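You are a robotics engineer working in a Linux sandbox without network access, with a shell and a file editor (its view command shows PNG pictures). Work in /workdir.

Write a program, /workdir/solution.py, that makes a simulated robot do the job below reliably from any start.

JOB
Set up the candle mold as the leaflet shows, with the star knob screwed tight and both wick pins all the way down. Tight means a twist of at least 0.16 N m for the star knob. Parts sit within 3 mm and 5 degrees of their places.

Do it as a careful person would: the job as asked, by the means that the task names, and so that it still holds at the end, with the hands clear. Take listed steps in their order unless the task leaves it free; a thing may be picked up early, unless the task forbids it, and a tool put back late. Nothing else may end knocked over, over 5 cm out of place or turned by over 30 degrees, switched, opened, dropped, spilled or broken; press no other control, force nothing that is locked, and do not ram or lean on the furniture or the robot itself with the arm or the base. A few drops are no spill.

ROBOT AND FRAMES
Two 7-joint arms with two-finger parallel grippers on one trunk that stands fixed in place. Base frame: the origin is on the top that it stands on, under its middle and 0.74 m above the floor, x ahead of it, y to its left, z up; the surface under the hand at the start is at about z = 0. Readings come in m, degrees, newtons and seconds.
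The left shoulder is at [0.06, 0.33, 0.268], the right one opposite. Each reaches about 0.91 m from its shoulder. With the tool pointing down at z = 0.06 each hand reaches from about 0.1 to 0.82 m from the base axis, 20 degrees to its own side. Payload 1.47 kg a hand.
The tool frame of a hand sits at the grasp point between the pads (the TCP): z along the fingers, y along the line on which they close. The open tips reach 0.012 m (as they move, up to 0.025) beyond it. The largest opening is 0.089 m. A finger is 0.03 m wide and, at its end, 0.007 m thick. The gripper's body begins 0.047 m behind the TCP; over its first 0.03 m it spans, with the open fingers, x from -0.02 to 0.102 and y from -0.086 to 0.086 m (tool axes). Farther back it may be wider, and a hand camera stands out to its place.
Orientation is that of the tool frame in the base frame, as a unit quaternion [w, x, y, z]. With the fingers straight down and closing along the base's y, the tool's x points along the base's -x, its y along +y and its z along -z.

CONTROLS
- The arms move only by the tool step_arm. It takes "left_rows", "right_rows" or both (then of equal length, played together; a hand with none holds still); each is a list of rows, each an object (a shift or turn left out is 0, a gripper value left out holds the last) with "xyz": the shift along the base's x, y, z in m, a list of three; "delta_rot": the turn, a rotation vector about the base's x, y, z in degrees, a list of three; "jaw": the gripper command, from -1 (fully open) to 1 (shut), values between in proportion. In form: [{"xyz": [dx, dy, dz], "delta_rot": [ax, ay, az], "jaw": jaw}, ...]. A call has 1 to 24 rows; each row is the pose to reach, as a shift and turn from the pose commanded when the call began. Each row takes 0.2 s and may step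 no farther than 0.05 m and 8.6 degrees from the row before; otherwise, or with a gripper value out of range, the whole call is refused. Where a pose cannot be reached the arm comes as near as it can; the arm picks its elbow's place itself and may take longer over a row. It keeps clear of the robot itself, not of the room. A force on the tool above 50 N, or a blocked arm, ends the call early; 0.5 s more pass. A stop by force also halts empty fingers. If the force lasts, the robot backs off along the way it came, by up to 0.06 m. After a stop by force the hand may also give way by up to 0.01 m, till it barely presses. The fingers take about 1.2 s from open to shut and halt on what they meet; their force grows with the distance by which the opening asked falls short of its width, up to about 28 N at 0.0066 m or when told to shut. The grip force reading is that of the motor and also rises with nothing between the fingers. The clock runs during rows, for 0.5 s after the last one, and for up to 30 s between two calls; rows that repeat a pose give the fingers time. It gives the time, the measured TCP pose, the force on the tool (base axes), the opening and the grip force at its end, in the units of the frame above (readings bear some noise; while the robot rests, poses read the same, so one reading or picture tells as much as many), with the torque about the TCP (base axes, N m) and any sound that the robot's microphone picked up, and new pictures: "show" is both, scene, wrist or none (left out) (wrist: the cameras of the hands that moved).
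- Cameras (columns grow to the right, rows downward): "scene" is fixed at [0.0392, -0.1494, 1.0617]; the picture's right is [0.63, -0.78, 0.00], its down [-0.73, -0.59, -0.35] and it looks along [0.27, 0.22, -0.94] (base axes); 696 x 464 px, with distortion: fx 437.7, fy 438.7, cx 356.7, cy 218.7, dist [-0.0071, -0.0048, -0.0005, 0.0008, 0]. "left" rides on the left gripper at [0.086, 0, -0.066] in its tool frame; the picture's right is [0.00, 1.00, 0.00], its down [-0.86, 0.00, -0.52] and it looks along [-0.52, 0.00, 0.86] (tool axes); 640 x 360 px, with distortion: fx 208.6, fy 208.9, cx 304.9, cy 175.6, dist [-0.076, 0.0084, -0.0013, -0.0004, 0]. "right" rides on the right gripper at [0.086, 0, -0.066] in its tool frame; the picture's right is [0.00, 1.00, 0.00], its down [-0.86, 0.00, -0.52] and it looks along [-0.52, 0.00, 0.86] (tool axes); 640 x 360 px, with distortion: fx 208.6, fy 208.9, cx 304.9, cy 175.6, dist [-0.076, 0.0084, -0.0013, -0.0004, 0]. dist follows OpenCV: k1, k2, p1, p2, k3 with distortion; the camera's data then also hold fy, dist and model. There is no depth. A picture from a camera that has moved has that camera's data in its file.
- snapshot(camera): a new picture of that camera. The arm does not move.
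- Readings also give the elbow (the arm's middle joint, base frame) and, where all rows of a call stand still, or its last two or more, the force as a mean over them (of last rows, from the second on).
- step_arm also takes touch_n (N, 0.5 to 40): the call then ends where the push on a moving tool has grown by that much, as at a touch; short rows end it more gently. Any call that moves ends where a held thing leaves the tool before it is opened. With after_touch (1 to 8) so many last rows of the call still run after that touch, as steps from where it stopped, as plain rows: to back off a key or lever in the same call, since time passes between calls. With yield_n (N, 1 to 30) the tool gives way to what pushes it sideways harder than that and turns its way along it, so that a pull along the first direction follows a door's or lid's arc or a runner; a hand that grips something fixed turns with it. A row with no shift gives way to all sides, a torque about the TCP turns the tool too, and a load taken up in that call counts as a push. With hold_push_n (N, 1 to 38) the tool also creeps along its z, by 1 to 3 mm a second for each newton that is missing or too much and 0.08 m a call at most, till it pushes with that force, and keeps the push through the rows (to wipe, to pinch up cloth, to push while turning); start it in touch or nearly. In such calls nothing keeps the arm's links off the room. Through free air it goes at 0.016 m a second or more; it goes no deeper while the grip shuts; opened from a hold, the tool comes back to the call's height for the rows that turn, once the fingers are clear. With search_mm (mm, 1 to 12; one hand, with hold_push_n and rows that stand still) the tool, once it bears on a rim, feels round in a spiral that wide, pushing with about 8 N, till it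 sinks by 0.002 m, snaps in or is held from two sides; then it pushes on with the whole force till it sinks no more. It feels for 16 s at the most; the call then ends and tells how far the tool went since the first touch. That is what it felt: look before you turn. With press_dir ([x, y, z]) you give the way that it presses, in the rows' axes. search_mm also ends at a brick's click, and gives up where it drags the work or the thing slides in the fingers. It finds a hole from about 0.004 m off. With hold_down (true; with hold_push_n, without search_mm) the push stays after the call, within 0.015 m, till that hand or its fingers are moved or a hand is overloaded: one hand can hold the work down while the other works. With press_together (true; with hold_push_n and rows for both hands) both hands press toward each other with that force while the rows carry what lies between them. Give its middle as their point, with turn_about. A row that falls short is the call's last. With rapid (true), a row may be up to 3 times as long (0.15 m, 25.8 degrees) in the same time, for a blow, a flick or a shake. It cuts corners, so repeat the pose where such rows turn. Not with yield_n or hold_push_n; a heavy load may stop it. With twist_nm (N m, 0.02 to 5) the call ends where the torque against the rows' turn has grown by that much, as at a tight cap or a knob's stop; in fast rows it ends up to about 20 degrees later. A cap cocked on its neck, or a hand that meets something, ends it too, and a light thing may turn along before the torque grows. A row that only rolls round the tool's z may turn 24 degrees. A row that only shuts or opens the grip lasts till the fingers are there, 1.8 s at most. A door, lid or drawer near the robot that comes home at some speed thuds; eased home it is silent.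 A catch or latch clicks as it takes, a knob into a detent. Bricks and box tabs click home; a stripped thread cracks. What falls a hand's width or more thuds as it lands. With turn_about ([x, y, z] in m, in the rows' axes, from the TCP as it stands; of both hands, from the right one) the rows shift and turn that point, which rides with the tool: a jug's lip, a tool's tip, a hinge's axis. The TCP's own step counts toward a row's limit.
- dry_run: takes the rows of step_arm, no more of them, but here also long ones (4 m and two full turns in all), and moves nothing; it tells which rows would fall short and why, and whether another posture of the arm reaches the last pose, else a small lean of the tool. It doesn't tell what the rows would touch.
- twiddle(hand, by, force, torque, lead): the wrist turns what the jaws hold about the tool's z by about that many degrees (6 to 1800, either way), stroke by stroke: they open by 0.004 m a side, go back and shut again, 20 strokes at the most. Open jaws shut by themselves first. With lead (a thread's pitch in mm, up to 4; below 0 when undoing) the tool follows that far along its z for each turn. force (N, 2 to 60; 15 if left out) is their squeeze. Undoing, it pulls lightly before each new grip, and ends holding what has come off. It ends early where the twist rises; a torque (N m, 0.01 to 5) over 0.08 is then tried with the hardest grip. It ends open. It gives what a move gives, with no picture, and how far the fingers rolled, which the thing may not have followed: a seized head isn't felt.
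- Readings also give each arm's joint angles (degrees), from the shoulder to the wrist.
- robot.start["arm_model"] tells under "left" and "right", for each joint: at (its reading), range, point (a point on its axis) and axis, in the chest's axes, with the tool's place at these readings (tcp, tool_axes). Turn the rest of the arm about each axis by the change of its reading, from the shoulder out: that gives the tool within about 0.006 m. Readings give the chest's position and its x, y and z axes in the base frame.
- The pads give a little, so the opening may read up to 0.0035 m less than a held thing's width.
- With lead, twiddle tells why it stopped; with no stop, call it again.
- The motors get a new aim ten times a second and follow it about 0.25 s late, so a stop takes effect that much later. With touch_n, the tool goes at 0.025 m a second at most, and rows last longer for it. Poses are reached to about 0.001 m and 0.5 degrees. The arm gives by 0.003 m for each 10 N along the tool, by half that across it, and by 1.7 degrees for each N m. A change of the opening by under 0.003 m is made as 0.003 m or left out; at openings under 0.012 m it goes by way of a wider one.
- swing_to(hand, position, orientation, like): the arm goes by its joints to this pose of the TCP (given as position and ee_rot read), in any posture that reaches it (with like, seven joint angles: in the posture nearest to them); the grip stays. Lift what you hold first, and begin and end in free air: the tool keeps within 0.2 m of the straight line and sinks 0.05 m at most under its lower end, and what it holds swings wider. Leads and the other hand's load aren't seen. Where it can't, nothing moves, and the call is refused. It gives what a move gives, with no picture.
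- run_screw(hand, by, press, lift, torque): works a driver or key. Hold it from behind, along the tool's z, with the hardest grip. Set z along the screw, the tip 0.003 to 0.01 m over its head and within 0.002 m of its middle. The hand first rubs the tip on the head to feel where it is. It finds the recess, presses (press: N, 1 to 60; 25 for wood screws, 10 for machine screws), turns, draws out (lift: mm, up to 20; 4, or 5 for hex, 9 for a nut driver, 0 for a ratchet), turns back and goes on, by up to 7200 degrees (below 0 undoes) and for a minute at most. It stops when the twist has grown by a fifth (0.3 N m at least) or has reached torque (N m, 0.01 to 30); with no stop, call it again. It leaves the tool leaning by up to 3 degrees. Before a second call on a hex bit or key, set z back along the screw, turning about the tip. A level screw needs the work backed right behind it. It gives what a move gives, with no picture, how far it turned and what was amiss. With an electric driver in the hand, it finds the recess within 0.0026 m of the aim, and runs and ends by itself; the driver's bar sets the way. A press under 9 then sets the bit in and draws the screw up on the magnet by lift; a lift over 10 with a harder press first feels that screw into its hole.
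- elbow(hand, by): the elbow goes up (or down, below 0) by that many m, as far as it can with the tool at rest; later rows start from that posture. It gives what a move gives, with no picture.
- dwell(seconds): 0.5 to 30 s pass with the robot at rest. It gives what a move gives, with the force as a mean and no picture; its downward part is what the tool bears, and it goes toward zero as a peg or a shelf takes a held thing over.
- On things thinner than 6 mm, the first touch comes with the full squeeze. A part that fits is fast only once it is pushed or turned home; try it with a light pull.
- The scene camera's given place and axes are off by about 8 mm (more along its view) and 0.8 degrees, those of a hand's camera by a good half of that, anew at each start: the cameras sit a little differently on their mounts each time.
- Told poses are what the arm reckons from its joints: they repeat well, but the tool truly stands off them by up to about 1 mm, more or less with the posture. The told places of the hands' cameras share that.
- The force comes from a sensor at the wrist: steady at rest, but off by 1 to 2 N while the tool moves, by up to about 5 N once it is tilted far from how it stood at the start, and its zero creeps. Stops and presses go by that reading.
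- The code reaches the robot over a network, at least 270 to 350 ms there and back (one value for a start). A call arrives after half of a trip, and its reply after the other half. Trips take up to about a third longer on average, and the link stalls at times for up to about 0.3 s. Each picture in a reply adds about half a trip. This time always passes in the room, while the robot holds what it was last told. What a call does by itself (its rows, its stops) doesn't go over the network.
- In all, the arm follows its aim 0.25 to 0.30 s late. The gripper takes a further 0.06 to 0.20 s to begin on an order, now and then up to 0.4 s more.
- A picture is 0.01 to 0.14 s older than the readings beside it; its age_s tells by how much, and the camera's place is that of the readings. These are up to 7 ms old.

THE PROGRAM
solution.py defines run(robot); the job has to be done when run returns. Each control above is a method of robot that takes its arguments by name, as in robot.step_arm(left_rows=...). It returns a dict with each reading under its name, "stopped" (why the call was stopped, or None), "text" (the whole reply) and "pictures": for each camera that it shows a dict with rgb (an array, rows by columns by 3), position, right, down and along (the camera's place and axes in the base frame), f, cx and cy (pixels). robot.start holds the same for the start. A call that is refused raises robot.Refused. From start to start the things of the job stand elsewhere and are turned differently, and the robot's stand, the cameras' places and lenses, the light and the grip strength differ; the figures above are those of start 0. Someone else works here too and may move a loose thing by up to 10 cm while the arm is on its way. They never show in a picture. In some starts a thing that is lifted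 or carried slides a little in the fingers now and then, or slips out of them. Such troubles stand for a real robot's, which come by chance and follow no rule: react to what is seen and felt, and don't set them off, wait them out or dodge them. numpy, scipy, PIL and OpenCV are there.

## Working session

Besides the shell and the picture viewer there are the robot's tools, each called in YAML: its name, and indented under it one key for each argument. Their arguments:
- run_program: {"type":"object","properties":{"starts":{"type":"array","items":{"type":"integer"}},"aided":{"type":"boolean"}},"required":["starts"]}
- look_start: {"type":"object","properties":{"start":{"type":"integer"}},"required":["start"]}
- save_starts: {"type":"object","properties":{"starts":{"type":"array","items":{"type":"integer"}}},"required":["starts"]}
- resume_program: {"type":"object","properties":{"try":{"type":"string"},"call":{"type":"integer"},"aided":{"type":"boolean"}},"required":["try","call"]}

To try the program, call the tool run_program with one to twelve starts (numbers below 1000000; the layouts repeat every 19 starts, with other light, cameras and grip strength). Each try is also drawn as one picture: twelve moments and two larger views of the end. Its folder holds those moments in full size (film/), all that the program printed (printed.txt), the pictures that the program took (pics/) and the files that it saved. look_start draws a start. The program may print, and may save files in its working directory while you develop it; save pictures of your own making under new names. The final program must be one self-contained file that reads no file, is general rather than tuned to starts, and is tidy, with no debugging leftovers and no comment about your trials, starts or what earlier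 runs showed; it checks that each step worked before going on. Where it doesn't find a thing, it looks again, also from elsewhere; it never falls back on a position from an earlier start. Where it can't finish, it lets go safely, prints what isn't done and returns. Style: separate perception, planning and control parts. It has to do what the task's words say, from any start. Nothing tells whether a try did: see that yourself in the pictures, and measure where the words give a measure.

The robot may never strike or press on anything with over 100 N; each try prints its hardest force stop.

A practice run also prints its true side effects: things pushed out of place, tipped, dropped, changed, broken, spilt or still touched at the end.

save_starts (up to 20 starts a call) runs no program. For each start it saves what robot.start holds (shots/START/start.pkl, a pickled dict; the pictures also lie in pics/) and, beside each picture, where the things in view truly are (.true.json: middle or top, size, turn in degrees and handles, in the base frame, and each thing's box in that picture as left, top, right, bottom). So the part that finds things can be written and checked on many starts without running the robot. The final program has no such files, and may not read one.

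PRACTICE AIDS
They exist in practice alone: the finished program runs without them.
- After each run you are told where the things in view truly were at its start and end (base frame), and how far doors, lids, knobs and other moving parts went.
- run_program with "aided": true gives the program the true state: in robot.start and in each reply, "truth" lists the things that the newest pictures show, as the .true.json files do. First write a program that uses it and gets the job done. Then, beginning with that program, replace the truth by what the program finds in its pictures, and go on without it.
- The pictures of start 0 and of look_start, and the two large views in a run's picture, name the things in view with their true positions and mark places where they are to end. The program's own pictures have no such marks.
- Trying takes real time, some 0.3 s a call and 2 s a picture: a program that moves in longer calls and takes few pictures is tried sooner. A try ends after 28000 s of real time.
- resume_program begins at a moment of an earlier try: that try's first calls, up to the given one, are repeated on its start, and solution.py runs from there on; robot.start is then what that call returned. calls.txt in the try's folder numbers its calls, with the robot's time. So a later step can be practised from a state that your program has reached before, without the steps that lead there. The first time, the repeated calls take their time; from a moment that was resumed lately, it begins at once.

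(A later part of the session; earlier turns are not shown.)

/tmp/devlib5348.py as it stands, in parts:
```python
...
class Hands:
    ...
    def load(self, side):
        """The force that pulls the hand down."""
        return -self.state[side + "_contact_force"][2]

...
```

View /workdir/runs/038_start141/film.png

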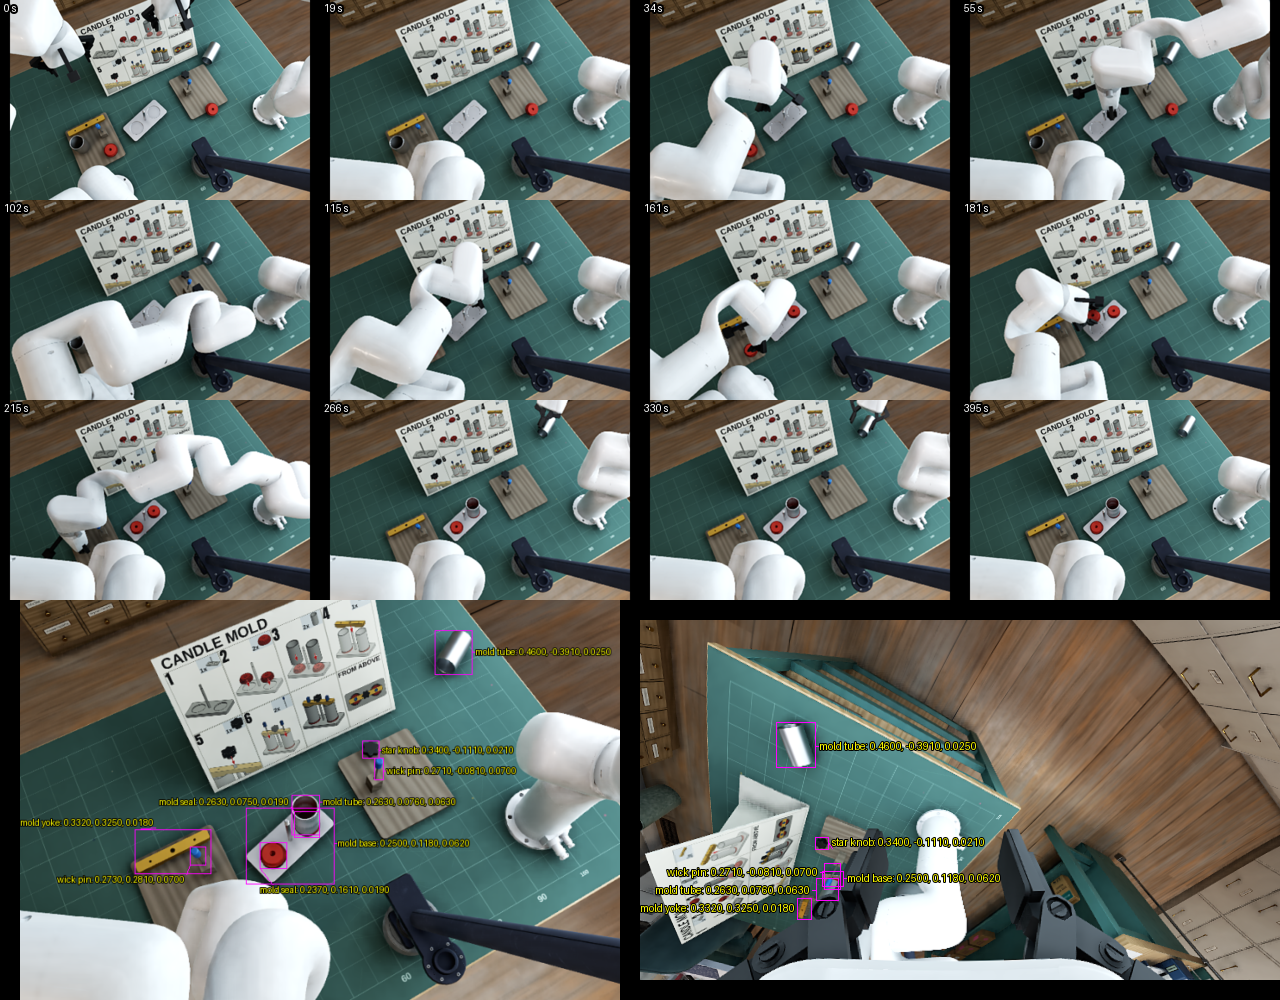

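View /workdir/runs/038_start166/film.png

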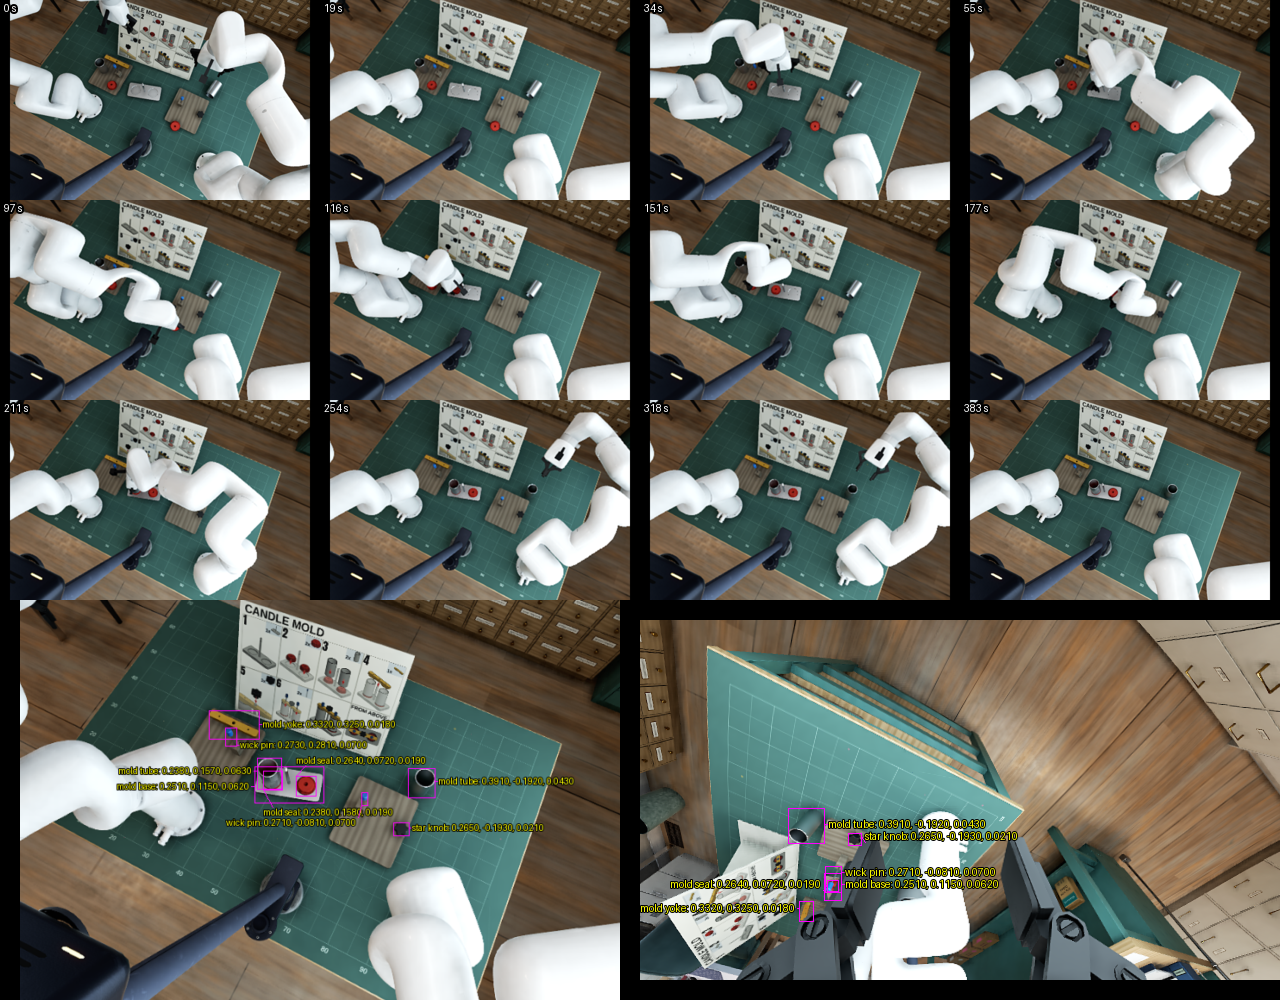

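```bash
cd /workdir; cat dev/src/25_scene.py
```

```text
@dataclass
class Patch:
    """A level area at some height, maybe with a hole, that shows a paint.

    A strict patch may be out of view, but counts heavily where it shows another paint.
    """
    height: float
    paint: str
    area: Solid
    hole: Solid = None
    strict: bool = False


@dataclass
class Sign:
    """How a thing shows from above: patches round the anchor, a point of the thing, which rests in an attitude.

    The patches are tried in the turns given, on a map with this step.
    """
    patches: list
    anchor: tuple
    attitudes: list
    turns: range = range(1)
    step: float = 0.004


def blot(height, paint, around, size, gap):
    """A round or oblong patch of one paint in a band of another."""
    def area(more):
        return drum(size[0] / 2 + more, -1, 1) if len(size) == 1 else box(size[0] + 2 * more, size[1] + 2 * more, -1, 1)
    return [Patch(height, paint, area(0)), Patch(height, around, area(gap + 0.012), area(gap))]


def leaflet_patches():
    """From whichever side it is seen, the leaflet hides the mat, which shows close round its foot."""
    foot, band = blot(0.0, "not mat", "mat", (LEAFLET_WIDTH - 0.02, LEAFLET_DEPTH - 0.02), 0.02)
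    lean = np.tan(np.radians(LEAFLET_LEAN))
    sheet = [Patch(height, "not mat", box(LEAFLET_WIDTH - 0.02, 0.024, -1, 1, y=height * lean - LEAFLET_DEPTH / 2))
             for height in (0.08, 0.16, 0.24)]
    return [band] + [replace(patch, strict=True) for patch in [foot] + sheet]


def attitudes(turns=(0,), tilts=(0,), rolls=(0,)):
    return [spin("z", turn) @ spin("y", tilt) @ spin("z", roll)
            for turn, tilt, roll in itertools.product(turns, tilts, rolls)]


KIT = {"leaflet": 1, "base": 1, "board": 2, "tube": 2, "seal": 2, "pin": 2, "yoke": 1, "knob": 1}
FLAT_LYING = ("leaflet", "base", "board")
HALF_ROUND, COMPASS = range(0, 180, 6), range(0, 360, 30)
TUBE_MIDDLE, PIN_HEAD = (0, 0, TUBE_LENGTH / 2), (0, 0, (HEAD_BOTTOM + PIN_TOP) / 2)
SIGNS = {
    "leaflet": [Sign(leaflet_patches(), (0, LEAFLET_DEPTH / 2, 0), attitudes((0, 180)), range(0, 360, 5), 0.01)],
    "base": [Sign(blot(PLATE[2], "pale", "mat", PLATE[:2], 0.003), (0, 0, 0), attitudes((0, 180)), HALF_ROUND, 0.005)],
    "base with parts": [Sign(blot(PLATE[2], "not mat", "mat", PLATE[:2], 0.003), (0, 0, 0), attitudes((0, 180)),
                             HALF_ROUND, 0.005)],
    "board": [Sign(blot(BOARD[2], "not mat", "mat", BOARD[:2], 0.003), (0, 0, 0), attitudes(), HALF_ROUND, 0.005)],
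    "tube": [Sign(blot(0.09, "dark", "not dark", (0.038,), 0.003), (0, 0, TUBE_LENGTH), attitudes()),
             Sign(blot(0.04, "not mat", "mat", (TUBE_LENGTH, 0.04), 0.006), TUBE_MIDDLE, attitudes(tilts=(90,)),
                  HALF_ROUND),
             Sign(blot(0.045, "pale", "not pale", (TUBE_LENGTH, 0.024), 0.008), TUBE_MIDDLE, attitudes(tilts=(90,)),
                  HALF_ROUND)],
    "seal": [Sign(blot(0.02, "red", "not red", (0.044,), 0.008), (0, 0, FLANGE_TOP),
                  attitudes(tilts=(0, 180)) + attitudes(COMPASS[::3], (18,))),
             Sign(blot(0.03, "red", "not red", (0.014, 0.044), 0.012), (0, 0, 0.008), attitudes((0, 180), (90,)),
                  HALF_ROUND)],
    "yoke": [Sign(blot(0.02, "yellow", "not yellow", YOKE[:2], 0.006), (0, 0, BOSS_HEIGHT),
                  list(spin("x", (0, 90, 180, 270))), HALF_ROUND),
             Sign([Patch(height, "yellow", drum(0.005, -1, 1)) for height in (0.02, 0.073, 0.13)], (0, 0, 0.012),
                  attitudes(COMPASS, (90,)))],
    "pin": [Sign(blot(0.12, "blue", "not blue", (0.014,), 0.006), (0, 0, 0.11), attitudes()),
            Sign(blot(0.012, "blue", "not blue", (0.016,), 0.006), PIN_HEAD, attitudes(range(0, 360, 10), (87,)))],
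    "knob": [Sign(blot(0.02, "slate", "not slate", (0.028,), 0.008), (0, 0, 0.014),
                  attitudes((0, 20, 40), (0, 180)) + attitudes(COMPASS, (50, 90), (30,)))],
}
DRIFT = spread((0.001, 0.001, 0.0001), (0.03, 0.03, 1))
SEAT_PLAY = {"seal": 0.005, "tube": 0.005, "yoke": 0.004, "knob": 0.004, "pin": 0.0025}
HEIGHTS_OVER_SEAT = {"knob": (0.0, 0.004, 0.007), "pin": (0.0, 0.005, 0.011, 0.018, 0.026)}
TABLE_MIDDLE, TABLE_SPAN = np.array([0.5, 0.0, 0.0]), np.array([0.5, 0.66])


def square_grid(span, step):
    """Points in rows and columns, up to span (in x and y) from the origin."""
    xs, ys = (step * np.arange(-count, count + 1) for count in np.broadcast_to(span / step, 2).astype(int))
    return np.stack(np.meshgrid(xs, ys, [0.0], indexing="ij"), -1)[:, :, 0]


def paint_maps(views, points, paints, solids):
    """How well a grid of points matches each paint, the nearer views counting more; and which points show."""
    known, matches = np.zeros(points.shape[:2]), {paint: 0 for paint in paints}
    for view in views:
        seen = view.sees(points.reshape(-1, 3), solids).reshape(known.shape)
        weight = seen / ((points - view.camera[:3, 3]) ** 2).sum(2)
        colours = view.colours(view.pixels(points))
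        known += weight
        for paint in matches:
            matches[paint] += weight * paint_match(paint, colours)
    return {paint: np.float32(match / (known + 1e-6)) for paint, match in matches.items()}, np.float32(known > 0)


def sightings(views, sign, solids, middle, span):
    """Places within span of the middle where the views show a sign, best first: (pose, how well it matches)."""
    size = max(np.linalg.norm(np.abs(patch.area.pose[:2, 3]) + patch.area.half[:2]) for patch in sign.patches)
    places, cells = middle * (1, 1, 0) + square_grid(span, sign.step), square_grid(size, sign.step)
    scores = np.ones((len(sign.turns),) + places.shape[:2], np.float32)
    for height in {patch.height for patch in sign.patches}:
        patches = [patch for patch in sign.patches if patch.height == height]
        matches, known = paint_maps(views, places + height * UP, [patch.paint for patch in patches], solids)
        for (score, turn), patch in itertools.product(zip(scores, sign.turns), patches):
            turned = carry(spin("z", -turn), cells)
            mask = (patch.area.distance(turned) < 0) & (patch.hole.distance(turned) > 0 if patch.hole else True)
            match, seen = (cv2.filter2D(values, -1, np.float32(mask / mask.sum()), borderType=cv2.BORDER_CONSTANT)
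                           for values in (matches[patch.paint], known))
            share = (match + 1 - seen) ** 5 if patch.strict else match / np.maximum(seen, 0.7)
            score *= np.clip(share, 0, 1) ** (2 / len(sign.patches))
    best = scores.max(0)
    while best.max() > 0.12:
        row, column = np.unravel_index(best.argmax(), best.shape)
        place = places[row, column]
        yield shift(*place) @ spin("z", sign.turns[scores[:, row, column].argmax()]), float(best[row, column])
        best[np.linalg.norm(places - place, axis=2) < 0.02 + size / 4] = 0


class Scene:
    """What is known of the table and the things on it."""

    def __init__(self, columns):
        self.things = []
        self.robot = MAST + columns
        self.outline = self.spots = self.bare_spots = None
        self.calibrated = False
        self.held = None
        self.last_fitted = []

    def of_kind(self, kind):
        return [thing for thing in self.things if thing.kind == kind]

    def missing(self, kind):
        return KIT[kind] - sum(member == kind for thing in self.things for member, _ in thing.members())

    def solids(self, without=None):
        return self.robot + [solid for thing in self.things if thing is not without for solid in thing.solids()]

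    def map_table(self, views):
        """Finds the outline of the mat, spots all over it, and those before the robot with bare mat all round."""
        places = TABLE_MIDDLE + square_grid(TABLE_SPAN, 0.005)
        matches, _ = paint_maps(views, places, ["mat"], self.robot)
        mat = cv2.medianBlur(np.uint8(matches["mat"] > 0.5), 5)
        count, labels, stats, _ = cv2.connectedComponentsWithStats(mat)
        if count < 2:
            raise Trouble("the mat is not in view")
        areas = stats[1:, cv2.CC_STAT_AREA]
        mat = np.isin(labels, 1 + np.flatnonzero(areas > 0.15 * areas.max()))
        self.outline = cv2.convexHull(np.float32(places[mat][:, :2]))
        self.spots = np.array([spot for spot in places[::2, ::2].reshape(-1, 3) if self.on_table(spot)])
        bare = (cv2.erode(np.uint8(mat), np.ones((15, 15))) > 0) & (places[..., 0] > 0.19)
        self.bare_spots = places[::4, ::4][bare[::4, ::4]]

    def on_table(self, point, margin=0.0):
        return cv2.pointPolygonTest(self.outline, point[:2].tolist(), True) > -margin

    def floor_under(self, points, margin=0.0):
        """The height of the mat, a board or the base plate under each point; they count as wider by the margin."""
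        floor = np.zeros(len(points))
        for thing in self.of_kind("board") + self.of_kind("base"):
            plate = thing.solids()[0]
            floor[plate.distance(points * (1, 1, 0) + plate.half[2] * UP) < margin] = 2 * plate.half[2]
        return floor

    def odds_of(self, guess):
        """How likely a pose is before looking.

        Most parts stand upright, the yoke is seldom askew or on its end, and no part floats or cuts into a board.
        """
        if guess.kind in FLAT_LYING:
            return 1.0
        points = guess.points()
        sunk, lifted = ((points[:, 2] - self.floor_under(points, margin)).min() for margin in (-0.002, 0.002))
        odds = np.interp(guess.tilt, (1.5, 3, 120, 150), (1.0, 0.9, 0.9, 0.8))
        if guess.kind == "yoke":
            rise = np.abs(guess.pose[2, :3])
            odds *= (0.8 if rise.max() < np.cos(np.radians(0.25)) else 1.0) * (0.5 if rise[0] > 0.9 else 1.0)
        return odds * (0.6 if sunk < -0.004 or lifted > 0.004 else 1.0)

    def resting(self, kind, pose):
        """Guesses at a thing, with the doubt of a first sighting: the pose at each height at which it could rest."""
        guess = Thing(kind, pose, spread((0.012, 0.012, 0.0003), (0.1, 0.1, 7)))
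        heights, askew = set(self.floor_under(pose[:3, 3] + ring(0.012, 8))), []
        if kind in FLAT_LYING:
            heights = {0.0}
        elif kind == "pin" and guess.tilt < 1:
            heights, guess.doubt = {PIN_IN_HOLDER}, spread((0.012, 0.012, 0.0003), 0.3)
        elif kind == "pin":
            head = carry(pose, PIN_HEAD)
            guess.doubt = spread_about(shift(*head), (0.012, 0.012, 0.0003), (2, 2, 7), guess.middle)
            heights = set(pose[2, 3] - head[2] + HEAD_RADIUS + self.floor_under(head + ring(0.012, 8)))
        elif kind == "yoke":
            heights = {height + pose[2, 3] - guess.points()[:, 2].min() for height in heights}
            askew = [Thing(kind, moved(pose, (max(heights) - pose[2, 3]) * UP), spread((0.012, 0.012, 0.002), 7))]
        elif guess.tilt >= 1:
            points, guess.doubt = guess.points(), spread((0.012, 0.012, 0.002), 7)
            heights = {round(pose[2, 3] + (floor - points[:, 2]).max(), 3)
                       for floor in (min(heights), self.floor_under(points))}
        return [Thing(kind, moved(pose, (height - pose[2, 3]) * UP), guess.doubt) for height in heights] + askew

    def best_leaflet(self, guesses, views):
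        """Fits each guess to all views at once; its merit tells how much of the hidden mat it accounts for."""
        hidden, explained = 1.0, np.zeros(len(guesses))
        for guess in guesses:
            fit([guess], views, [], (14, 8, 5, 3, 2))
        for view in views:
            spots = self.spots[view.sees(self.spots, self.robot)]
            if len(spots):
                votes = 1 - 3 * paint_match("mat", view.colours(view.pixels(spots)[None])[0])
                hidden += np.maximum(votes, 0).sum()
                explained += [votes @ (sheet.blocks(view.camera[:3, 3], spots) | foot.blocks(view.camera[:3, 3], spots))
                              for sheet, foot, *_ in (guess.solids() for guess in guesses)]
        return 2 * explained.max() / hidden, guesses[explained.argmax()]

    def best_guess(self, guesses, views, without):
        """Fits each guess to the nearest views that show it; returns the best one's merit and that guess."""
        if guesses[0].kind == "leaflet":
            return self.best_leaflet(guesses, views)
        points, solids = guesses[0].points()[::7] + 0.002 * UP, self.solids(without)
        worth = [view.sees(points, solids).mean() ** 2 / np.linalg.norm(view.camera[:3, 3] - points.mean(0))
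                 for view in views]
        views = [views[i] for i in np.argsort(worth)[::-1][:3 if self.calibrated else 1] if worth[i] > 0]
        others, flaws = [thing for thing in self.things if thing is not without], {}
        for used, reaches, keep in ((views[:1], (8, 4), 5), (views, (4, 3, 2), 1)):
            merits = []
            for guess in guesses:
                doubt = guess.doubt
                (share, shown), = fit([guess], used, others, reaches)
                if guess not in flaws:
                    flaws[guess] = sum(ramp(stripes(view, guess, solids), 0.08, 0.18) + wooden(view, guess, solids)
                                       for view in used)
                merits.append(self.odds_of(guess) * share * ramp(shown, 0, 20) * (1 - flaws[guess] / 2))
                guess.doubt = guess.doubt if keep == 1 else doubt
            guesses = [guesses[i] for i in np.argsort(merits)[::-1][:keep]]
        return max(merits), guesses[0]

    def candidates(self, kind, count, overviews, views, old=None):
        """The likeliest new things of a kind, best first, with their merits; near an old one, if that is given."""
        middle, span = (old.middle, 0.11 + old.size / 2) if old else (TABLE_MIDDLE, TABLE_SPAN)
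        fitted = old.fitted if old else self.last_fitted if kind == "base" else []
        found, (tries, overhang) = [], (8, 0.04) if kind == "leaflet" and not old or fitted else (count + 2, 0.0)
        for sign in SIGNS["base with parts" if fitted else kind]:
            on_table = ((place, match) for place, match in sightings(overviews, sign, self.solids(old), middle, span)
                        if self.on_table(place[:3, 3], overhang))
            first = 0
            for place, match in itertools.islice(on_table, tries):
                first = max(first, match)
                if match < 0.35 * first:
                    break
                poses = [place @ attitude for attitude in sign.attitudes]
                guesses = [guess for pose in poses
                           for guess in self.resting(kind, moved(pose, -pose[:3, :3] @ sign.anchor * (1, 1, 0)))]
                for guess in guesses:
                    guess.fitted = list(fitted)
                merit, guess = self.best_guess(guesses, views, old)
                found.append((merit + match, merit, guess))
        for total, merit, guess in sorted(found, key=lambda entry: -entry[0]):
            gaps = [np.linalg.norm(guess.middle - Thing(kind, pose).middle)
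                    for thing in self.things if thing is not old for member, pose in thing.members() if member == kind]
            if merit > 0.15 and total > 0.85 and min(gaps, default=1) > (0.16 if kind == "board" else 0.03):
                yield merit, guess

    def discover(self, overviews, views, kinds=tuple(KIT)):
        """Looks all over the table for the things that are missing, and adds those that it finds."""
        for kind in kinds:
            count = self.missing(kind)
            for _, thing in itertools.islice(self.candidates(kind, count, overviews, views), count):
                self.things.append(thing)
                if kind == "pin" and thing.tilt < 10:
                    self.things.append(Thing("holder", shift(*thing.pose[:2, 3])))

    def start_anew(self, overviews, views):
        """With the cameras calibrated, measures the leaflet again and finds all other things afresh."""
        _, leaflet = self.best_leaflet(self.resting("leaflet", self.of_kind("leaflet")[0].pose), views)
        self.things, self.calibrated = [leaflet], True
        self.discover(overviews, views)

    def calibrate(self, mount, views):
        """Corrects a camera's mount from views of the same things; returns whether all views agree on the base."""
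        marks = [thing for thing in self.things if thing.kind not in ("leaflet", "holder") and thing.tilt < 1]
        for mark in marks:
            mark.doubt = spread((0.01, 0.01, 0.0003), (0.1, 0.1, 5))
        fit(marks, views, self.things, (14, 9, 6, 4, 3, 2, 2), [mount])
        base = self.of_kind("base")[0]
        checks = [self.follow(base, view, base) for view in views if self.shows(base, view)]
        return all(share > 0.35 and base.gap_to(guess.pose) < 0.009 for share, guess in checks)

    def shows(self, thing, view):
        """Whether enough of a thing is in view to tell if it is there."""
        points = np.vstack([solid.surface() for solid in thing.solids()]) * (1, 1, 0.95) + 0.002 * UP
        return view.sees(points, self.solids(thing)).mean() > 0.5

    def follow(self, thing, view, old):
        """Fits a new guess at the old thing to one view; returns its confirmed share and that guess."""
        guess = Thing(thing.kind, thing.pose, thing.doubt + DRIFT, thing.fitted)
        if thing.kind in FLAT_LYING:
            guess.pose, guess.doubt = shift(*thing.pose[:2, 3]) @ spin("z", heading(thing.pose)), 9 * DRIFT
        (share, _), = fit([guess], [view], [other for other in self.things if other is not old], (5, 3, 2))
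        return share, guess

    def refind(self, thing, views):
        """A thing near its known pose or, if that matches better, what the newest view shows round there."""
        known = Thing(thing.kind, thing.pose, thing.doubt + 9 * DRIFT, thing.fitted)
        merit, known = self.best_guess([known], views, thing)
        options = [(merit / self.odds_of(known) ** 0.7, known)]
        options += itertools.islice(self.candidates(thing.kind, 1, views[-1:], views, thing), 1)
        return max(options, key=lambda option: option[0])[1]

    def update(self, views, focus, target=None):
        """Checks the things near the focus, and most closely the target, in the newest view.

        A target that is gone is taken off the list; a neighbour stays where it was unless it clearly shows
        elsewhere. Returns how far any of them has moved.
        """
        view, farthest = views[-1], 0.0
        for thing in sorted(self.things, key=lambda thing: thing is not target):
            if thing is not target and (thing is self.held or thing.kind == "holder" or not self.shows(thing, view)
                                        or np.linalg.norm((thing.middle - focus)[:2]) > 0.22):
                continue
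            closely = thing is target and thing.kind != "base"
            share, guess = self.follow(self.refind(thing, views) if closely else thing, view, thing)
            if share < 0.35:
                anew = self.follow(self.refind(thing, [view]), view, thing)
                share, guess = anew if anew[0] > share + 0.1 else (share, guess)
            gap = thing.gap_to(guess.pose) / (3 if thing.kind in ("leaflet", "board") else 1)
            if share > (0.25 if thing is target or gap < 0.004 else 0.45):
                farthest = max(farthest, gap)
                thing.pose, thing.doubt = guess.pose, guess.doubt
            elif thing is target:
                self.lose(thing)
                return np.inf
        return farthest

    def lose(self, thing):
        self.things.remove(thing)
        if thing.kind == "base":
            self.last_fitted = thing.fitted

    def measure_held(self, view, tool, opening):
        """Fits the held part; it is taken to have slid or swivelled between the pads only where that fits better.

        A pose gains nothing by hiding edges that would otherwise show.
        """
        part, others = self.held, [thing for thing in self.things if thing is not self.held]
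        pads, place, fits, usual = tool @ shift(z=0.015), invert(tool) @ part.pose, [], None
        narrowing = min(opening / (2 * FLANGE_RADIUS), 1.0) if part.kind == "seal" else 1.0
        squash = invert(place) @ np.diag([1.0, narrowing, 1.0, 1.0]) @ place
        for slide, swivel, reaches, odds in ((0.0002, 0.2, (4, 2), 1.0), (0.003, 0.4, (8, 4, 2), 0.9),
                                             (0.003, 4.0, (8, 4, 2), 0.8), (0.012, 12.0, (18, 10, 5, 3, 2), 0.7)):
            doubt = spread_about(pads, (slide / 12, 0.001, 0), (0.4, swivel, 0.4), part.middle)
            guess = Thing(part.kind, part.pose @ squash, doubt + spread((0.0001, 0.0001, slide), 0))
            (share, shown), = fit([guess], [view], others, reaches)
            usual = usual or max(shown, 1)
            fits.append((odds * share * min(shown / usual, 1), guess.pose @ np.linalg.inv(squash)))
        merit, pose = max(fits, key=lambda entry: entry[0])
        if merit > 0.2:
            part.pose = pose
        return merit > 0.2

    def measure_on(self, mold, part, view, doubt, heights=(0.0,)):
        """Fits a part on the mold by itself, from some heights over its seat; returns the best share and pose."""
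        rest = Thing("base", mold.pose, fitted=[other for other in mold.fitted if other is not part])
        others, fits = [thing for thing in self.things if thing is not mold] + [rest], []
        for height in heights:
            guess = Thing(part.kind, moved(mold.pose @ part.pose, height * UP), doubt)
            (share, shown), = fit([guess], [view], others, (6, 3, 2))
            fits.append((share * ramp(shown, 0, 20), guess.pose))
        return max(fits, key=lambda entry: entry[0])

    def pin_seat(self, mold, end, view):
        """A pin's seat at one end of the mold, under the hole of the yoke as that really lies."""
        seat = mold.pose @ seat_of("pin", end)
        yoke = next(part for part in mold.fitted if part.kind == "yoke")
        share, pose = self.measure_on(mold, yoke, view, spread((0.001, 0.001, 0.0003), 0.6))
        if share > 0.5:
            holes = carry(pose, [(-CAVITY_X, 0, YOKE[2]), (CAVITY_X, 0, YOKE[2])])
            seat[:2, 3] = holes[np.linalg.norm(holes - seat[:3, 3], axis=1).argmin(), :2]
        return seat

    def seat(self, part, end, view):
        """Counts a part as fitted if the view shows it in its seat; otherwise it is a loose part again.

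        The knob is on its thread by then and stays there; it fails the check only if it clearly shows too high.
        """
        mold = self.of_kind("base")[0]
        seat = nearest_twin(part.kind, seat_of(part.kind, end), invert(mold.pose) @ part.pose, part.kind == "knob")
        fitted = Thing(part.kind, seat)
        self.things.remove(part)
        mold.fitted.append(fitted)
        self.update([view], mold.middle, mold)
        if part.kind in HEIGHTS_OVER_SEAT:
            doubt, least = spread((0.0005, 0.0005, 0.003), (0.3, 0.3, 1.8)), 0.6
        else:
            doubt, least = spread((0.003, 0.003, 0.001), 1.8), 0.3
        share, pose = self.measure_on(mold, fitted, view, doubt, HEIGHTS_OVER_SEAT.get(part.kind, (0.0,)))
        shown, seated = share > least, fitted.gap_to(invert(mold.pose) @ pose) < SEAT_PLAY[part.kind]
        if part.kind == "knob" or shown and seated:
            return seated or not shown
        mold.fitted.remove(fitted)
        if shown:
            self.things.append(Thing(part.kind, pose, 9 * DRIFT))
        return False
```

```bash
cd /workdir; cat dev/src/20_perception.py; cat dev/replay.py; ls dev
```

```text
# ======================================================================================================
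# Perception
# ======================================================================================================

MAT_COLOUR = np.array([0.62, 1.0, 0.955], np.float32)
MOUNT_DOUBT = spread(0.005, 0.6)
PROBE_STEP = 0.5
TIP_OVERHANG = 0.6


def paint_match(paint, colours):
    """How well colours, scaled so that the mat has MAT_COLOUR, match a paint or "not" a paint: from 0 to 1."""
    if paint.startswith("not "):
        return 1 - paint_match(paint[4:], colours)
    red, green, blue = np.moveaxis(colours, -1, 0)
    top = np.maximum(np.maximum(red, green), blue) + 0.08
    cool, warm = (green - red) / top, (green - blue) / top
    if paint == "mat":
        return ramp(cool, 0.12, 0.26) * ramp(warm, -0.2, -0.1)
    if paint == "red":
        return ramp(cool, -0.25, -0.45) * ramp(warm, 0.25, 0.15)
    if paint == "yellow":
        return ramp(warm, 0.2, 0.35) * ramp(cool, -0.45, -0.3)
    if paint == "blue":
        return ramp(warm, -0.1, -0.22) * ramp(cool, 0.1, 0.2)
    if paint == "pale":
        return ramp(top, 1.1, 1.4) * ramp(cool, 0.22, 0.12) * ramp(warm - cool, 0.2, 0.1)
    if paint == "slate":
        bluish = ramp(warm - cool, 0.03, -0.05) * ramp(top, 1.6, 1.3) * ramp(warm, -0.3, -0.2)
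        black = np.maximum(ramp(top, 0.55, 0.4) * ramp(warm - cool, 0.2, 0.1), ramp(top, 0.36, 0.26))
        return ramp(cool, 0.26, 0.18) * np.maximum(bluish, black)
    if paint == "dark":
        return ramp(top, 0.9, 0.6) * ramp(cool, 0.26, 0.18)
    raise ValueError(paint)


@dataclass(eq=False)
class Mount:
    """A hand camera's given place in the tool frame, and the correction of its pose with the doubt about that."""
    place: np.ndarray
    pose: np.ndarray = field(default_factory=frame)
    doubt: np.ndarray = field(default_factory=MOUNT_DOUBT.copy)


class View:
    """One picture of a hand's camera."""

    def __init__(self, picture, mount, tool, opening):
        self.mount = mount
        self.given = frame(np.array([picture[axis] for axis in ("right", "down", "along")]).T, carry(tool, mount.place))
        self.focal = np.array([picture["f"], picture.get("fy", picture["f"])])
        self.centre = np.array([picture["cx"], picture["cy"]])
        self.lens = picture.get("dist", [0.0] * 5)
        self.hand = [solid.at(tool) for solid in hand_solids(opening)]
        self.rgb = np.ascontiguousarray(picture["rgb"])
        sparse = self.rgb[::4, ::4].reshape(-1, 3).astype(np.float32)
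        green = sparse[:, 1]
        mat = (green - sparse[:, 0] > 0.2 * (green + 10)) & (np.abs(green - sparse[:, 2]) < 0.25 * green)
        self.gain = MAT_COLOUR / np.median(sparse[mat], 0) if mat.mean() > 0.02 else np.float32(1 / 110)

    @property
    def camera(self):
        return self.given @ self.mount.pose

    def pixels(self, points):
        local = carry(invert(self.camera), points)
        x, y = np.clip(local[..., :2] / np.maximum(local[..., 2:], 1e-4), -4, 4).T
        k1, k2, p1, p2, k3 = self.lens
        square = x * x + y * y
        scale = 1 + square * (k1 + square * (k2 + square * k3))
        return np.stack([x * scale + 2 * p1 * x * y + p2 * (square + 2 * x * x),
                         y * scale + 2 * p2 * x * y + p1 * (square + 2 * y * y)]).T * self.focal + self.centre

    def sees(self, points, solids):
        """Which points lie in the picture and are hidden neither by the hand nor by the solids."""
        pixels, eye = self.pixels(points), self.camera[:3, 3]
        seen = ((pixels > 3) & (pixels < np.array(self.rgb.shape[1::-1]) - 4)).all(1)
        if seen.any():
            sight = unit(points[seen].mean(0) - eye)
            width = np.arccos(np.clip((unit(points[seen] - eye) @ sight).min(), -1, 1))
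            for solid in self.hand + solids:
                away, size = solid.pose[:3, 3] - eye, np.linalg.norm(solid.half)
                distance = np.linalg.norm(away)
                if size > distance or np.arccos(away @ sight / distance) < width + np.arcsin(size / distance):
                    seen[seen] = ~solid.blocks(eye, points[seen])
        return seen

    def colours(self, pixels):
        """The scaled colours at a two-dimensional array of pixels."""
        return cv2.remap(self.rgb, pixels.astype(np.float32), None, cv2.INTER_LINEAR,
                         borderMode=cv2.BORDER_REPLICATE) * self.gain


def walk_round(corners, flat, spacing):
    """Evenly spaced places on a closed line: as points in space, their directions and points in the picture."""
    lengths = np.linalg.norm(np.roll(flat, -1, 0) - flat, axis=1) + 1e-9
    ends = np.cumsum(lengths)
    count = int(np.clip(ends[-1] / spacing, 8, 240))
    places = (np.arange(count) + 0.5) * ends[-1] / count
    side = np.searchsorted(ends, places)
    share = ((ends[side] - places) / lengths[side])[:, None]
    ahead = (side + 1) % len(corners)
    return (share * corners[side] + (1 - share) * corners[ahead], unit(corners[ahead] - corners[side]),
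            share * flat[side] + (1 - share) * flat[ahead])


def contour(view, kind, pose):
    """The edges that a part shows: points, their directions, points on their inner side, and their paints."""
    to_camera, pixel = invert(view.camera), 1 / view.focal[0]
    hulls, edges = [], []

    def flatten(points):
        local = carry(to_camera, points)
        return local[:, :2] / np.maximum(local[:, 2:], 0.005)

    for paint, lump in LUMPS[kind]:
        points = carry(pose, lump)
        flat = flatten(points)
        hull = cv2.convexHull(np.float32(flat * 1000), returnPoints=False)[:, 0]
        hulls.append((paint, points[hull], flat[hull]))
    for paint, corners, flat in hulls:
        points, directions, places = walk_round(corners, flat, 2.5 * pixel)
        outer = np.ones(len(points), bool)
        for _, _, other in hulls:
            if other is not flat:
                outward = unit(np.roll(other, -1, 0) - other)[:, ::-1] * (1, -1)
                outer &= (places @ outward.T - (other * outward).sum(1)).max(1) > 0.5 * pixel
        edges.append((points[outer], directions[outer], 0 * points[outer] + corners.mean(0), [paint] * outer.sum()))
    for rim, face, side in RIMS.get(kind, []):
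        corners = carry(pose, rim)
        if face * pose[:3, 2] @ unit(view.camera[:3, 3] - corners.mean(0)) > 0.2:
            points, directions, _ = walk_round(corners, flatten(corners), 2.5 * pixel)
            inner = points + 0.001 * side * np.cross(pose[:3, 2], directions)
            edges.append((points, directions, inner, ["rim"] * len(points)))
    return [np.concatenate(column) for column in zip(*edges)]


def find_edges(view, kind, pose, solids, reach):
    """Looks for a part's edges within reach (pixels) of where its pose puts them.

    Returns the edge points, how each moves across its edge in the picture (pixels per m), how far off it
    was found, and how sure that is.
    """
    points, directions, inner, paints = contour(view, kind, pose)
    seen = view.sees(points, solids)
    if kind == "knob":  # Its edges do not show against the fingers, which are as dark.
        seen &= view.sees(points + 0.04 * unit(points - view.camera[:3, 3]), [])
    if seen.sum() < 4:
        return np.zeros((0, 3)), np.zeros((0, 3)), np.zeros(0), np.zeros(0)
    points, directions, inner, paints = points[seen], directions[seen], inner[seen], paints[seen]
    pixels = view.pixels(points)
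    slopes = np.stack([view.pixels(points + 1e-5 * axis) - pixels for axis in np.eye(3)], -1) / 1e-5
    along = unit(np.einsum("nij,nj->ni", slopes, directions))
    normals = along[:, ::-1] * (1, -1)
    normals *= np.sign(np.einsum("ni,nij,nj->n", normals, slopes, points - inner))[:, None]
    steps = np.arange(-reach - 2, reach + 2.01, PROBE_STEP)
    probes = pixels[:, None] + steps[:, None] * normals[:, None]
    profile = sum(view.colours(probes + beside * along[:, None]) for beside in (-0.7, 0, 0.7)) / 3
    change = profile[:, 5:-3] - profile[:, 3:-5]
    inside, outside, steps = profile[:, :-8], profile[:, 8:], steps[4:-4]
    strength = np.linalg.norm(change, axis=2)
    sure = 0.6 * ramp(strength, 0.04, 0.2)
    for paint in set(paints) - {"metal"}:
        rows = paints == paint
        if paint == "rim":
            strength[rows] = np.maximum(-change[rows].sum(2) / np.sqrt(3), 0)
            sure[rows] = ramp(strength[rows], 0.04, 0.3)
        else:
            sure[rows] = np.max([paint_match(option, inside[rows]) * (1 - paint_match(option, outside[rows]))
                                 for option in paint.split(" or ")], 0)
        if paint == "slate":  # Its dark sides take on the hue of what they mirror.
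            light_in, light_out = inside[rows].max(2), outside[rows].max(2)
            sure[rows] = np.maximum(sure[rows], 0.7 * ramp(light_in, 0.6, 0.45) * ramp(light_out - light_in, 0.1, 0.3))
    peaks = (strength[:, 1:-1] >= strength[:, :-2]) & (strength[:, 1:-1] >= strength[:, 2:])
    merit = peaks * (np.sqrt(strength) * sure * np.exp(-0.7 * (steps / reach) ** 2))[:, 1:-1]
    rows, best = np.arange(len(points)), merit.argmax(1) + 1
    before, peak, after = (strength[rows, best + i] for i in (-1, 0, 1))
    offsets = steps[best] + PROBE_STEP * np.clip(0.5 * (after - before) / (2 * peak - before - after + 1e-6), -1, 1)
    return points, np.einsum("ni,nij->nj", normals, slopes), offsets, sure[rows, best] * (merit.max(1) > 0)


def stripes(view, thing, solids):
    """How strongly narrow stripes cross the faces of a thing that should be plain, as a share of their brightness."""
    strongest = 0.0
    for line, normal in PLAIN.get(thing.kind, []):
        points = carry(thing.pose, line)
        facing = unit(view.camera[:3, 3] - points) @ thing.pose[:3, :3] @ normal > 0.5
        light = view.colours(view.pixels(points)[None])[0].sum(1) + 0.1
        contrast = np.abs(light / median_filter(light, 15) - 1)
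        strongest = max(strongest, (contrast * minimum_filter(facing & view.sees(points, solids), 11)).max())
    return strongest


def wooden(view, thing, solids):
    """How clearly a guess at a lying tube shows the hue of the boards instead: from 0 to 1."""
    if thing.kind != "tube" or abs(thing.tilt - 90) > 30:
        return 0.0
    points = carry(thing.pose, lattice((-0.008, 0.008), (-0.008, 0.008), np.arange(0.015, 0.07, 0.005)))
    red, _, blue = view.colours(view.pixels(points)[None])[0].T
    hues = ((red - blue) / (red + 0.08))[view.sees(points, solids)]
    return ramp(np.median(hues), 0.06, 0.12) if len(hues) else 0.0


def fit(things, views, others, reaches, mounts=()):
    """Moves the things (and corrects the given camera mounts) till their edges match the views.

    Each pose starts from its doubt and ends with a smaller one. Returns for each thing the share of its edges
    that were confirmed, and how many edges it should show.
    """
    unknowns = list(things) + list(mounts)
    slot = {item: np.arange(6) + 6 * i for i, item in enumerate(unknowns)}
    prior = block_diag(*[np.linalg.inv(item.doubt) for item in unknowns])
    total = np.zeros(len(prior))
    for reach in reaches:
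        blocks = []
        pivots = {item: item.middle if item in things else np.zeros(3) for item in unknowns}
        members = [(thing, kind, pose, [solid.at(pose) for solid in SOLIDS[kind]])
                   for thing in list(things) + [other for other in others if other not in things]
                   for kind, pose in thing.members()]
        for view, (thing, kind, pose, own) in itertools.product(views, members):
            if thing in things:
                solids = [solid for member in members if member[3] is not own for solid in member[3]]
                points, slopes, offsets, sure = find_edges(view, kind, pose, solids, reach)
                jacobian, columns = np.hstack([slopes, np.cross(points - pivots[thing], slopes)]), slot[thing]
                if view.mount in mounts:
                    axes, eye = view.given[:3, :3], view.given[:3, 3]
                    jacobian = np.hstack([jacobian, -slopes @ axes, -np.cross(points - eye, slopes) @ axes])
                    columns = np.r_[columns, slot[view.mount]]
                blocks.append((thing, columns, jacobian, offsets, sure))
        step = np.zeros(len(prior))
        for scale in np.array([0.6, 0.4, 0.25, 0.25]) * reach:
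            normal, pull = prior.copy(), -prior @ total
            for _, columns, jacobian, offsets, sure in blocks:
                weights = sure / (1 + ((offsets - jacobian @ step[columns]) / max(scale, 0.6)) ** 2) ** 2
                # Blur makes all edges of a part seem a little too far out or in; that share is left aside.
                weighted = jacobian.T * weights
                weighted -= np.outer(weighted.sum(1), weights) / (weights.sum() + 12)
                normal[np.ix_(columns, columns)] += weighted @ jacobian
                pull[columns] += weighted @ offsets
            step = np.linalg.solve(normal, pull)
        total += step
        for item in unknowns:
            item.pose = nudged(item.pose, step[slot[item]], pivots[item])
    doubt, confirmed, shown = np.linalg.inv(normal), dict.fromkeys(things, 0.0), dict.fromkeys(things, 0)
    for item in unknowns:
        item.doubt = doubt[np.ix_(slot[item], slot[item])]
    for thing, columns, jacobian, offsets, sure in blocks:
        confirmed[thing] += sure @ np.exp(-(offsets - jacobian @ step[columns]) ** 2 / 2)
        shown[thing] += len(sure)
    return [(confirmed[thing] / max(shown[thing], 1), shown[thing]) for thing in things]


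def swivel_to_tip(view, pose, hinge):
    """A held pin's pose, turned about its head round the hinge till its tip is where the view shows it.

    The camera looks along the plane of that swivel, so only the end of the shaft tells of it.
    """
    head = carry(pose, (0, 0, HEAD_BOTTOM + 0.01))
    hinge = hinge * np.sign(np.cross(hinge, pose[:3, 2]) @ (head - view.camera[:3, 3]))
    poses = np.array([nudged(pose, np.r_[0, 0, 0, angle * hinge], head)
                      for angle in np.radians(np.arange(-14, 14, 0.1))])
    tips = view.pixels(poses[:, :3, 3])
    along, middle = unit(tips[-1] - tips[0]), tips[len(tips) // 2]
    places = (tips - middle) @ along
    steps = np.arange(places[0] - 12, places[-1] + 5, 0.25)
    beside = np.array([-3.5, 0, 3.5])[:, None, None] * along[::-1] * (1, -1)
    left, centre, right = view.colours(middle + steps[:, None] * along + beside)
    ridge = np.minimum(np.linalg.norm(centre - left, axis=1), np.linalg.norm(centre - right, axis=1))
    level = np.convolve(ridge, np.ones(8) / 8, "same")
    before = np.min([np.interp(places - back, steps, level) for back in range(2, 11)], 0)
    fall = before / (np.interp(places + 2.5, steps, level) + 0.1)
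    if fall.max() < 2:
        return pose
    rough = places[fall > 0.8 * fall.max()].mean()
    near = np.abs(steps - rough) < 3
    inner, outer = np.interp(rough + np.array([-3, 3]), steps, level)
    end = steps[near][0] + 0.25 * ramp(ridge[near], outer, inner).sum()
    return poses[np.abs(places + TIP_OVERHANG - end).argmin()]
"""Replays the survey of a real run from its pickled views: gives scene, mounts."""
from data import *
import re
def replay(run):
    V=load(run); L=open(f'/workdir/runs/{run}/log.txt').read(); n=len(re.findall(r'view\d+',L[:L.index('<< survey')]))
    start=pickle.load(open('/workdir/shots/%d/start.pkl'%(int(run.split('start')[1])%19),'rb'))
    arms={h:S.Arm(h,start) for h in S.SIDES}; sc=S.Scene([a.column(0.065) for a in arms.values()]); M=new_mounts()
    for h in S.SIDES: M[h].place=next(S.carry(S.invert(tool_of(v)),v['pic']['position']) for v in V if v['side']==h)
    W=[view_of(v,M) for v in V]; ov=W[:4]; sc.map_table(ov); sc.discover(ov,ov,("leaflet","base","board","seal","yoke"))
    for h in S.SIDES: sc.calibrate(M[h],[w for w in W[:n] if w.mount is M[h]])
    sc.start_anew(ov,W[:n])
    return V,W,sc,M,n,arms
b1.py
b2.py
b3.py
b4.py
b5.py
b6.py
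b7.py
build.sh
c1.py
c2.py
data.py
dbg.py
e1.py
e2.py
e3.py
e4.py
e5.py
e6.py
ed.py
h1.py
h2.py
kin0.py
m2.py
m3.py
m4.py
m5.py
mock0.py
mock1.py
p1.py
p10.py
p11.py
p12.py
p13.py
p14.py
p2.py
p3.py
p4.py
p5.py
p6.py
p7.py
p8.py
p9.py
plan1.py
q1.py
q2.py
q3.py
q4.py
q5.py
q6.py
q7.py
q8.py
r1.py
r2.py
r3.py
r4.py
r5.py
replay.py
s1.py
s10.py
s11.py
s12.py
s13.py
s14.py
s2.py
s3.py
s4.py
s5.py
s6.py
s7.py
s8.py
s9.py
seal2.py
sheet.py
src
src_bak_011
src_bak_012
src_bak_016
src_bak_017
src_bak_021
src_bak_024
src_bak_028
src_bak_037
t1.py
t2.py
t3.py
t4.py
t5.py
t6.py
t7.py
t8.py
t9.py
truthlib.py
vlib.py
x_model.py
x_prepare.py
x_resume.py
x_swing.py
x_tight.py
xlib.py
y1.py
y10.py
y2.py
y3.py
y4.py
y5.py
y6.py
y7.py
y8.py
y9.py
```

```bash
cd /workdir/dev; python3 - <<'EOF'
import pickle,cv2,numpy as np
ims=[]
for s in (141,166):
    for v in (30,31,32):
        d=pickle.load(open(f'/workdir/runs/038_start{s}/view{v:03d}.pkl','rb')); ims.append(np.array(d['pic']['rgb']))
cv2.imwrite('/tmp/a.png',np.vstack([np.hstack(ims[:3]),np.hstack(ims[3:])])[:,:,::-1])
EOF
```

```text
(no output)
```

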